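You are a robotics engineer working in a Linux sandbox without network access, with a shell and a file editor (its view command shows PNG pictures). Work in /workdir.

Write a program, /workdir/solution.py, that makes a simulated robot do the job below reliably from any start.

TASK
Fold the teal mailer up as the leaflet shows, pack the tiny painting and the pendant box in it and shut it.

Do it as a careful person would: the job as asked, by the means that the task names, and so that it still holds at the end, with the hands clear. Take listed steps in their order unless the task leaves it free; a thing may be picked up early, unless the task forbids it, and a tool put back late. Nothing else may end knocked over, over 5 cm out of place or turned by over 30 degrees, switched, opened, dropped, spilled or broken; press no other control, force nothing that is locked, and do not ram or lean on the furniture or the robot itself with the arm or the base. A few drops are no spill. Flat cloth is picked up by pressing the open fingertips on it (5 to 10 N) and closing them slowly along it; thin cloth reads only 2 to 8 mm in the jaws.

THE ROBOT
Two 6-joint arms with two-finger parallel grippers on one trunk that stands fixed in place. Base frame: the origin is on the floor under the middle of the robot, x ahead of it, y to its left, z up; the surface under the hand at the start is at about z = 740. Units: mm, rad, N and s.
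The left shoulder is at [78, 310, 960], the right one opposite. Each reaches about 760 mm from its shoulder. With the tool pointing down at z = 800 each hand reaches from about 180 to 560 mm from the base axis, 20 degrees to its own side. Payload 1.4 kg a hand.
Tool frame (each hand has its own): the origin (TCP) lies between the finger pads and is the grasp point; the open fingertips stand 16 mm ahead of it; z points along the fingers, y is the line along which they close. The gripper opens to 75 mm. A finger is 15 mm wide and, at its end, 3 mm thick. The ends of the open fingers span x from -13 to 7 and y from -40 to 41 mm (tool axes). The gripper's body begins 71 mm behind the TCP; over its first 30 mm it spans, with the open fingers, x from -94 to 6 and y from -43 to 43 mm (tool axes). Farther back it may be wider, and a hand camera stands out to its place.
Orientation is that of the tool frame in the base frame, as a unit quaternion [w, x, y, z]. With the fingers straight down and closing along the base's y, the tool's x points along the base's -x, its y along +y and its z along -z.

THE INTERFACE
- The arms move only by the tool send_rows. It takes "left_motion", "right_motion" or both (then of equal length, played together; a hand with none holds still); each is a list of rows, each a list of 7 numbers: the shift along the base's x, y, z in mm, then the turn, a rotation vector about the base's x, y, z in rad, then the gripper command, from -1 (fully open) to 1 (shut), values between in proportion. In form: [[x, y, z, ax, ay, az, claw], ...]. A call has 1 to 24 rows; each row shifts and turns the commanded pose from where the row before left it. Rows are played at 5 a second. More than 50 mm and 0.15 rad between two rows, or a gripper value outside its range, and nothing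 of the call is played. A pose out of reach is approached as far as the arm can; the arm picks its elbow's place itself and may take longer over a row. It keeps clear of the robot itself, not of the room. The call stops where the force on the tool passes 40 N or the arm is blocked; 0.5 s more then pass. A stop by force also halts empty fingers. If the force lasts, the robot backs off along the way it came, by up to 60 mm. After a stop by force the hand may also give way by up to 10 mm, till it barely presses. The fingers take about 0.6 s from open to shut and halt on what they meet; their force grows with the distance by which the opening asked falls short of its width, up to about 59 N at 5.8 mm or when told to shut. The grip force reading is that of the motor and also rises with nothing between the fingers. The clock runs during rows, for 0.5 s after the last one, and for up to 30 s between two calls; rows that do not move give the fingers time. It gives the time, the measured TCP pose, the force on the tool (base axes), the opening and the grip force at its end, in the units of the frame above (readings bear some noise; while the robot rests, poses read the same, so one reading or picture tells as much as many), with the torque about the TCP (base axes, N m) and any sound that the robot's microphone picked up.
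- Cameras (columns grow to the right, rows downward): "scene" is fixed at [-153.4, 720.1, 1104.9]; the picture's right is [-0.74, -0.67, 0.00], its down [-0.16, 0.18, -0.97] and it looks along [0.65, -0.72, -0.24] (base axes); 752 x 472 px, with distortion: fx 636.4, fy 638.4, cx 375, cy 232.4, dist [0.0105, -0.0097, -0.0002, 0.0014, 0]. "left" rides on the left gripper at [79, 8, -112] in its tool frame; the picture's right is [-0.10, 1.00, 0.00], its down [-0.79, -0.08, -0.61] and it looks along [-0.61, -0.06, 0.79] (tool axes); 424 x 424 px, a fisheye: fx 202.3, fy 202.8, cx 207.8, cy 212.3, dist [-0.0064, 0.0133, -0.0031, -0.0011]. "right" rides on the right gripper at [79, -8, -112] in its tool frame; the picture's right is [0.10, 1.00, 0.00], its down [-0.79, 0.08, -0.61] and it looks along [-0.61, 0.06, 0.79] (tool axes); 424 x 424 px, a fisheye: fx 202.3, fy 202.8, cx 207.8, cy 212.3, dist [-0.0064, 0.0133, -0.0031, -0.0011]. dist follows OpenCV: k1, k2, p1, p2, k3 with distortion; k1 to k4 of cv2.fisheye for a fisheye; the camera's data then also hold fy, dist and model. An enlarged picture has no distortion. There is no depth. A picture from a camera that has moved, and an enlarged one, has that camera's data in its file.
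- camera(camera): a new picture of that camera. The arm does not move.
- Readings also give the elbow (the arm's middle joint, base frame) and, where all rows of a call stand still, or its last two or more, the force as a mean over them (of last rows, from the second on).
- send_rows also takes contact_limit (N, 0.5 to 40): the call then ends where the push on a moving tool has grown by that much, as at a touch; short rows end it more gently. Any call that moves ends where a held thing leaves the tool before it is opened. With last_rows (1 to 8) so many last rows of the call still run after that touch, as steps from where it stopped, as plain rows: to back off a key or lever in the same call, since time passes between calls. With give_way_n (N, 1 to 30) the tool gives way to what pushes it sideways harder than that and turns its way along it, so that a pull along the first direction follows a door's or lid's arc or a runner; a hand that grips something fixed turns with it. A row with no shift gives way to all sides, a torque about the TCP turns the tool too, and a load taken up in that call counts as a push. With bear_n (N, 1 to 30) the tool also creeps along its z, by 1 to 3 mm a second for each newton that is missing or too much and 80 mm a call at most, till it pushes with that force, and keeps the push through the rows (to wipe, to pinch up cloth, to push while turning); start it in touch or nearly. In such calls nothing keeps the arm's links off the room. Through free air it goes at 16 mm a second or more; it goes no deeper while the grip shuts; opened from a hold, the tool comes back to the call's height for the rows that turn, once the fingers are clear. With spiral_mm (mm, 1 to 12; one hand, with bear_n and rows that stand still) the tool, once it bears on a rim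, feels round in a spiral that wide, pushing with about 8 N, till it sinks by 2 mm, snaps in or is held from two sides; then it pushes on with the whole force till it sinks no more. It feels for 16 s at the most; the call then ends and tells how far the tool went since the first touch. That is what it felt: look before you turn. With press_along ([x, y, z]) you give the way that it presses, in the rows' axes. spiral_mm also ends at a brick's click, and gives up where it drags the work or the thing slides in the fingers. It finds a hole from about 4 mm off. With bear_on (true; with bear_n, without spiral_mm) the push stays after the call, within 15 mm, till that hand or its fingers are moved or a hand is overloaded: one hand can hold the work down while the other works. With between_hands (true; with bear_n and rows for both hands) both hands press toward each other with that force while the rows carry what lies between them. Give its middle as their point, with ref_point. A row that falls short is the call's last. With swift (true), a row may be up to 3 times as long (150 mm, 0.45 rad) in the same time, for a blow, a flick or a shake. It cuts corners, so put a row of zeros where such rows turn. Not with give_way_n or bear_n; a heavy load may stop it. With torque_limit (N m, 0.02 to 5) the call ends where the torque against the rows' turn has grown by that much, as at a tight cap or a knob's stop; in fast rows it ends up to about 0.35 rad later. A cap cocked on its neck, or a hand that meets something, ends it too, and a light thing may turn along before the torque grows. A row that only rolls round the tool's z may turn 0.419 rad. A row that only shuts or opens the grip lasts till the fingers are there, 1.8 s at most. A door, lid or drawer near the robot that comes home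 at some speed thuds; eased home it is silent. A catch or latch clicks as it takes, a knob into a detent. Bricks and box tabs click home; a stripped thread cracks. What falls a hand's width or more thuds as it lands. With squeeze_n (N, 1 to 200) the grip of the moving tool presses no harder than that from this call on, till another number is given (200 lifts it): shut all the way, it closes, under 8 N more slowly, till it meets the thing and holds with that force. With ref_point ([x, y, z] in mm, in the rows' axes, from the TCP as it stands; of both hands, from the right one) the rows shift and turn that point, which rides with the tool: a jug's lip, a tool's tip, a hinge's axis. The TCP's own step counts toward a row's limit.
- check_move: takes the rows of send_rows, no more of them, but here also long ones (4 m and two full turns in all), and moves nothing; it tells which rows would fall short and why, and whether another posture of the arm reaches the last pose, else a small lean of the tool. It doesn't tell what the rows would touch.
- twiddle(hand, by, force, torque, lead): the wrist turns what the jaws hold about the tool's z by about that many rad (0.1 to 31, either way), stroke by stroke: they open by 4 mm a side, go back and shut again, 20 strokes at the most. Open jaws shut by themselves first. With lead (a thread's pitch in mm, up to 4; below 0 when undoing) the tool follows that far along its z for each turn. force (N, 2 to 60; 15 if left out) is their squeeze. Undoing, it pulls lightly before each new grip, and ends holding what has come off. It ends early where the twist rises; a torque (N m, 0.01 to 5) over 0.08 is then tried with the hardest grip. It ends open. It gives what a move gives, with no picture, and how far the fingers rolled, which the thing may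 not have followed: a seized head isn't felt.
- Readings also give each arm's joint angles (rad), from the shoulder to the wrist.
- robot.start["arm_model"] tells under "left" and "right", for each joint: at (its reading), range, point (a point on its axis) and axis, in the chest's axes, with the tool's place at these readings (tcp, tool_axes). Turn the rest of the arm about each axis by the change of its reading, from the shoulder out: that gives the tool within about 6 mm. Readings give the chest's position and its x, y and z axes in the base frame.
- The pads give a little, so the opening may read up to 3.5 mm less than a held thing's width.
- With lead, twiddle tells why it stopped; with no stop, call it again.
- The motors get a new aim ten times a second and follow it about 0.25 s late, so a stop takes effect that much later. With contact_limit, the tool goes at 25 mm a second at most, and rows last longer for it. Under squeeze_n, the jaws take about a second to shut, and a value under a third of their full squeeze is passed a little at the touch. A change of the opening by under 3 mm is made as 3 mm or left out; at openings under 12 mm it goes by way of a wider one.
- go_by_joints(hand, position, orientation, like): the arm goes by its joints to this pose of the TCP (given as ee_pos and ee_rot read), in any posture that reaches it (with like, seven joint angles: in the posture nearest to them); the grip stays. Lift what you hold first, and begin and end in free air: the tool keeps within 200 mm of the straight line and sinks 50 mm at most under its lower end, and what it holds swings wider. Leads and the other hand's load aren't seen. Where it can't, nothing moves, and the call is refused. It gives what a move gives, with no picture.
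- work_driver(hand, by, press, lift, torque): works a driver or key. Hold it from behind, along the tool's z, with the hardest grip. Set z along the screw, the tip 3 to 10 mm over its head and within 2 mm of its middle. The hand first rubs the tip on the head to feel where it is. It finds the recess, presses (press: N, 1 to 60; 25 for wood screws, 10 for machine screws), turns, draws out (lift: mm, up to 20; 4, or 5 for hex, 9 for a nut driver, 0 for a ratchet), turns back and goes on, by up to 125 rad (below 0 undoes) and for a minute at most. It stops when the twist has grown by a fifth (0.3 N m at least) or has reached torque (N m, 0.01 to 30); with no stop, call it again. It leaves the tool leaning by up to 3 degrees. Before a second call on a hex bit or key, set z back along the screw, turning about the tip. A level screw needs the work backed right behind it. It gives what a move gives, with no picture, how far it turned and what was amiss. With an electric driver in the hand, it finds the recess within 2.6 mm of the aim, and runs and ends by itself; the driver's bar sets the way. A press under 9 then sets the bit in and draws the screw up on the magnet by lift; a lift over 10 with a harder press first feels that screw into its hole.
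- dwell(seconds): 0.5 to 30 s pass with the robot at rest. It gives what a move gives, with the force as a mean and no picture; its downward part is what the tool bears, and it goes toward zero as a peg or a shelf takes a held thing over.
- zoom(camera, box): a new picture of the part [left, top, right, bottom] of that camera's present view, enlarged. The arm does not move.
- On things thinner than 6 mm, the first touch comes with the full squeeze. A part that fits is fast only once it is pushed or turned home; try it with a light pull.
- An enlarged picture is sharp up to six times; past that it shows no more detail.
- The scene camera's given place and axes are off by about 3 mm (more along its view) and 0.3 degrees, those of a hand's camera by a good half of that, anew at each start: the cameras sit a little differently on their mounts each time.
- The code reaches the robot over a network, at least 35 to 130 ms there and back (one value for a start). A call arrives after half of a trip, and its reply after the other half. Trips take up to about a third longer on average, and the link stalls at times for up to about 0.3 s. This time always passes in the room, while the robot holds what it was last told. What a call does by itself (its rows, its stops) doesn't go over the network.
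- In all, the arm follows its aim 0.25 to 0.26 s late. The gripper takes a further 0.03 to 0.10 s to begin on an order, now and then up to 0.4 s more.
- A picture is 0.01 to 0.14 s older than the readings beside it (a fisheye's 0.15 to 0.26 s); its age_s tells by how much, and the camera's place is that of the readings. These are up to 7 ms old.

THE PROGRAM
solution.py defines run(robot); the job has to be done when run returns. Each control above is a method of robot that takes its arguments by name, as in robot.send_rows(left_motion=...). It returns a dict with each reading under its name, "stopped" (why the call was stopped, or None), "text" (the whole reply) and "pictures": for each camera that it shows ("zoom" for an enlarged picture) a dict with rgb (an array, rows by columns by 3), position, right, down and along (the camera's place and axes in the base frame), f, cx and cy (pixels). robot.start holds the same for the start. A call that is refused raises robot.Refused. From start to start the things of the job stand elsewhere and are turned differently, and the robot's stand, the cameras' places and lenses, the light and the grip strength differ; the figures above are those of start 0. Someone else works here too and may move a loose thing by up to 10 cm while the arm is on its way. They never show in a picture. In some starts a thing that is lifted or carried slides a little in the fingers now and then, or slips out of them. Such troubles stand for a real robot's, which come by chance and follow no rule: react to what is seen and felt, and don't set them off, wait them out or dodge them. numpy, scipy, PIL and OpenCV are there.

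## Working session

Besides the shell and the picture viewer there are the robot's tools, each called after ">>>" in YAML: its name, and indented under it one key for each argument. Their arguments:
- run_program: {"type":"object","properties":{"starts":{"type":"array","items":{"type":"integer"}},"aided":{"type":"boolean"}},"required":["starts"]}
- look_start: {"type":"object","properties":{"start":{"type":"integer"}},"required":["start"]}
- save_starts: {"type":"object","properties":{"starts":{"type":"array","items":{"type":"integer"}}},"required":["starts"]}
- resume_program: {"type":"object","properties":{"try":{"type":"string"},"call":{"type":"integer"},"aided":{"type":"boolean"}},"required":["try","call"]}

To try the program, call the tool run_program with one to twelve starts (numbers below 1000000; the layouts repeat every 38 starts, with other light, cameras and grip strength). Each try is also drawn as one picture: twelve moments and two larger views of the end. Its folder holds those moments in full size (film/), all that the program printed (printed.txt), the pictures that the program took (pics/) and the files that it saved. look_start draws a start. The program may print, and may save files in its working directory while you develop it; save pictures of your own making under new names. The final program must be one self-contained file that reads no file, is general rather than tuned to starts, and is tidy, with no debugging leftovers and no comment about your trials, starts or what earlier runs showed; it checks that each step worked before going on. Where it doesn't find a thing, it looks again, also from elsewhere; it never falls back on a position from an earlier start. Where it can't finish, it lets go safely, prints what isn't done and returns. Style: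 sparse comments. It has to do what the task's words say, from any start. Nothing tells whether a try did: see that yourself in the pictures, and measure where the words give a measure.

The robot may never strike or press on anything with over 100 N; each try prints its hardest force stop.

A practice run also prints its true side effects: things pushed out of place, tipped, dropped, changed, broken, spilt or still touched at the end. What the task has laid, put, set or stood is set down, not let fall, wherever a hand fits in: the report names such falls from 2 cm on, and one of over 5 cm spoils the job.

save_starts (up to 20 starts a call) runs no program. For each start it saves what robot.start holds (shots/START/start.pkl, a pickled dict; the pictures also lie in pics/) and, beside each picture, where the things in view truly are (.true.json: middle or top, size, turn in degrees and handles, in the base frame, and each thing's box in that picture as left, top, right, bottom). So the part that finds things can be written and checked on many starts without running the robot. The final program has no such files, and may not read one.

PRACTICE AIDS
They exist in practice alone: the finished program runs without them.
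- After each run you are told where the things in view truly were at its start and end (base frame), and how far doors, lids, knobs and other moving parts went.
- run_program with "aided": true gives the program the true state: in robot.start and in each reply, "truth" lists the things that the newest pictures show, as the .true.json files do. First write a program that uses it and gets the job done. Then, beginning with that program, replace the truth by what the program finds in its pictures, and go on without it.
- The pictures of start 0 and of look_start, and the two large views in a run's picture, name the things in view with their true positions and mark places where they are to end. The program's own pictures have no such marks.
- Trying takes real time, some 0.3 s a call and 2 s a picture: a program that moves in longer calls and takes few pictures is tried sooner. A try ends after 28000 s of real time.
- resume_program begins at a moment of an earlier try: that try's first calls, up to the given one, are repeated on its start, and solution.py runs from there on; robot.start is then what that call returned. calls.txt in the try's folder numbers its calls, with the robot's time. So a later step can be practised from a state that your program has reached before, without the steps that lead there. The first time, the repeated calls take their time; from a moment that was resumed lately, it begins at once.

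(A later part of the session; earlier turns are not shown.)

View /tmp/m.png

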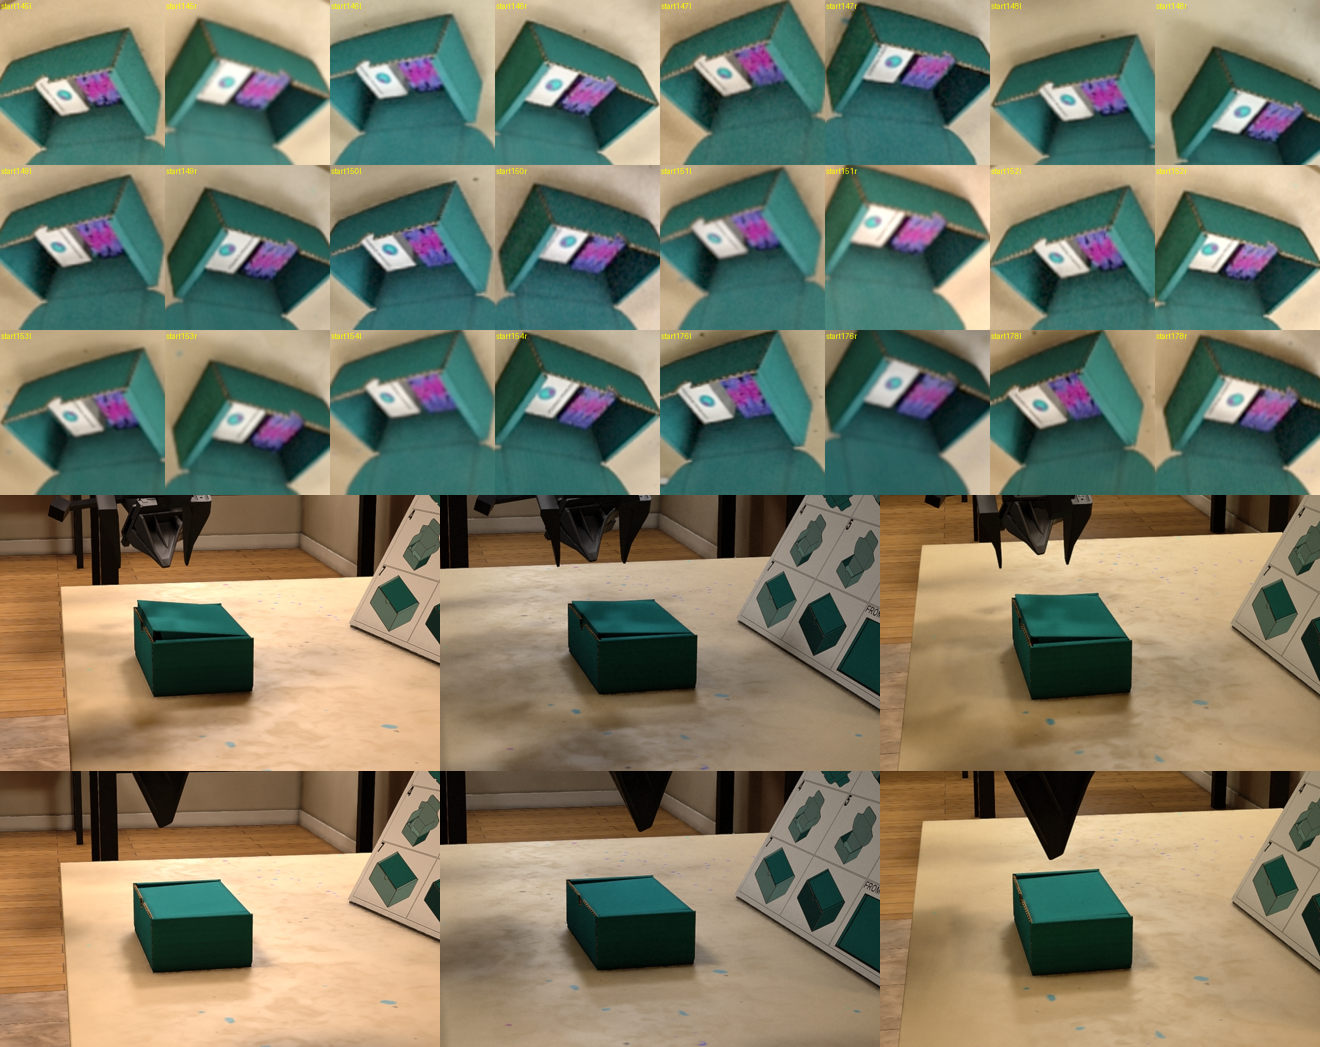

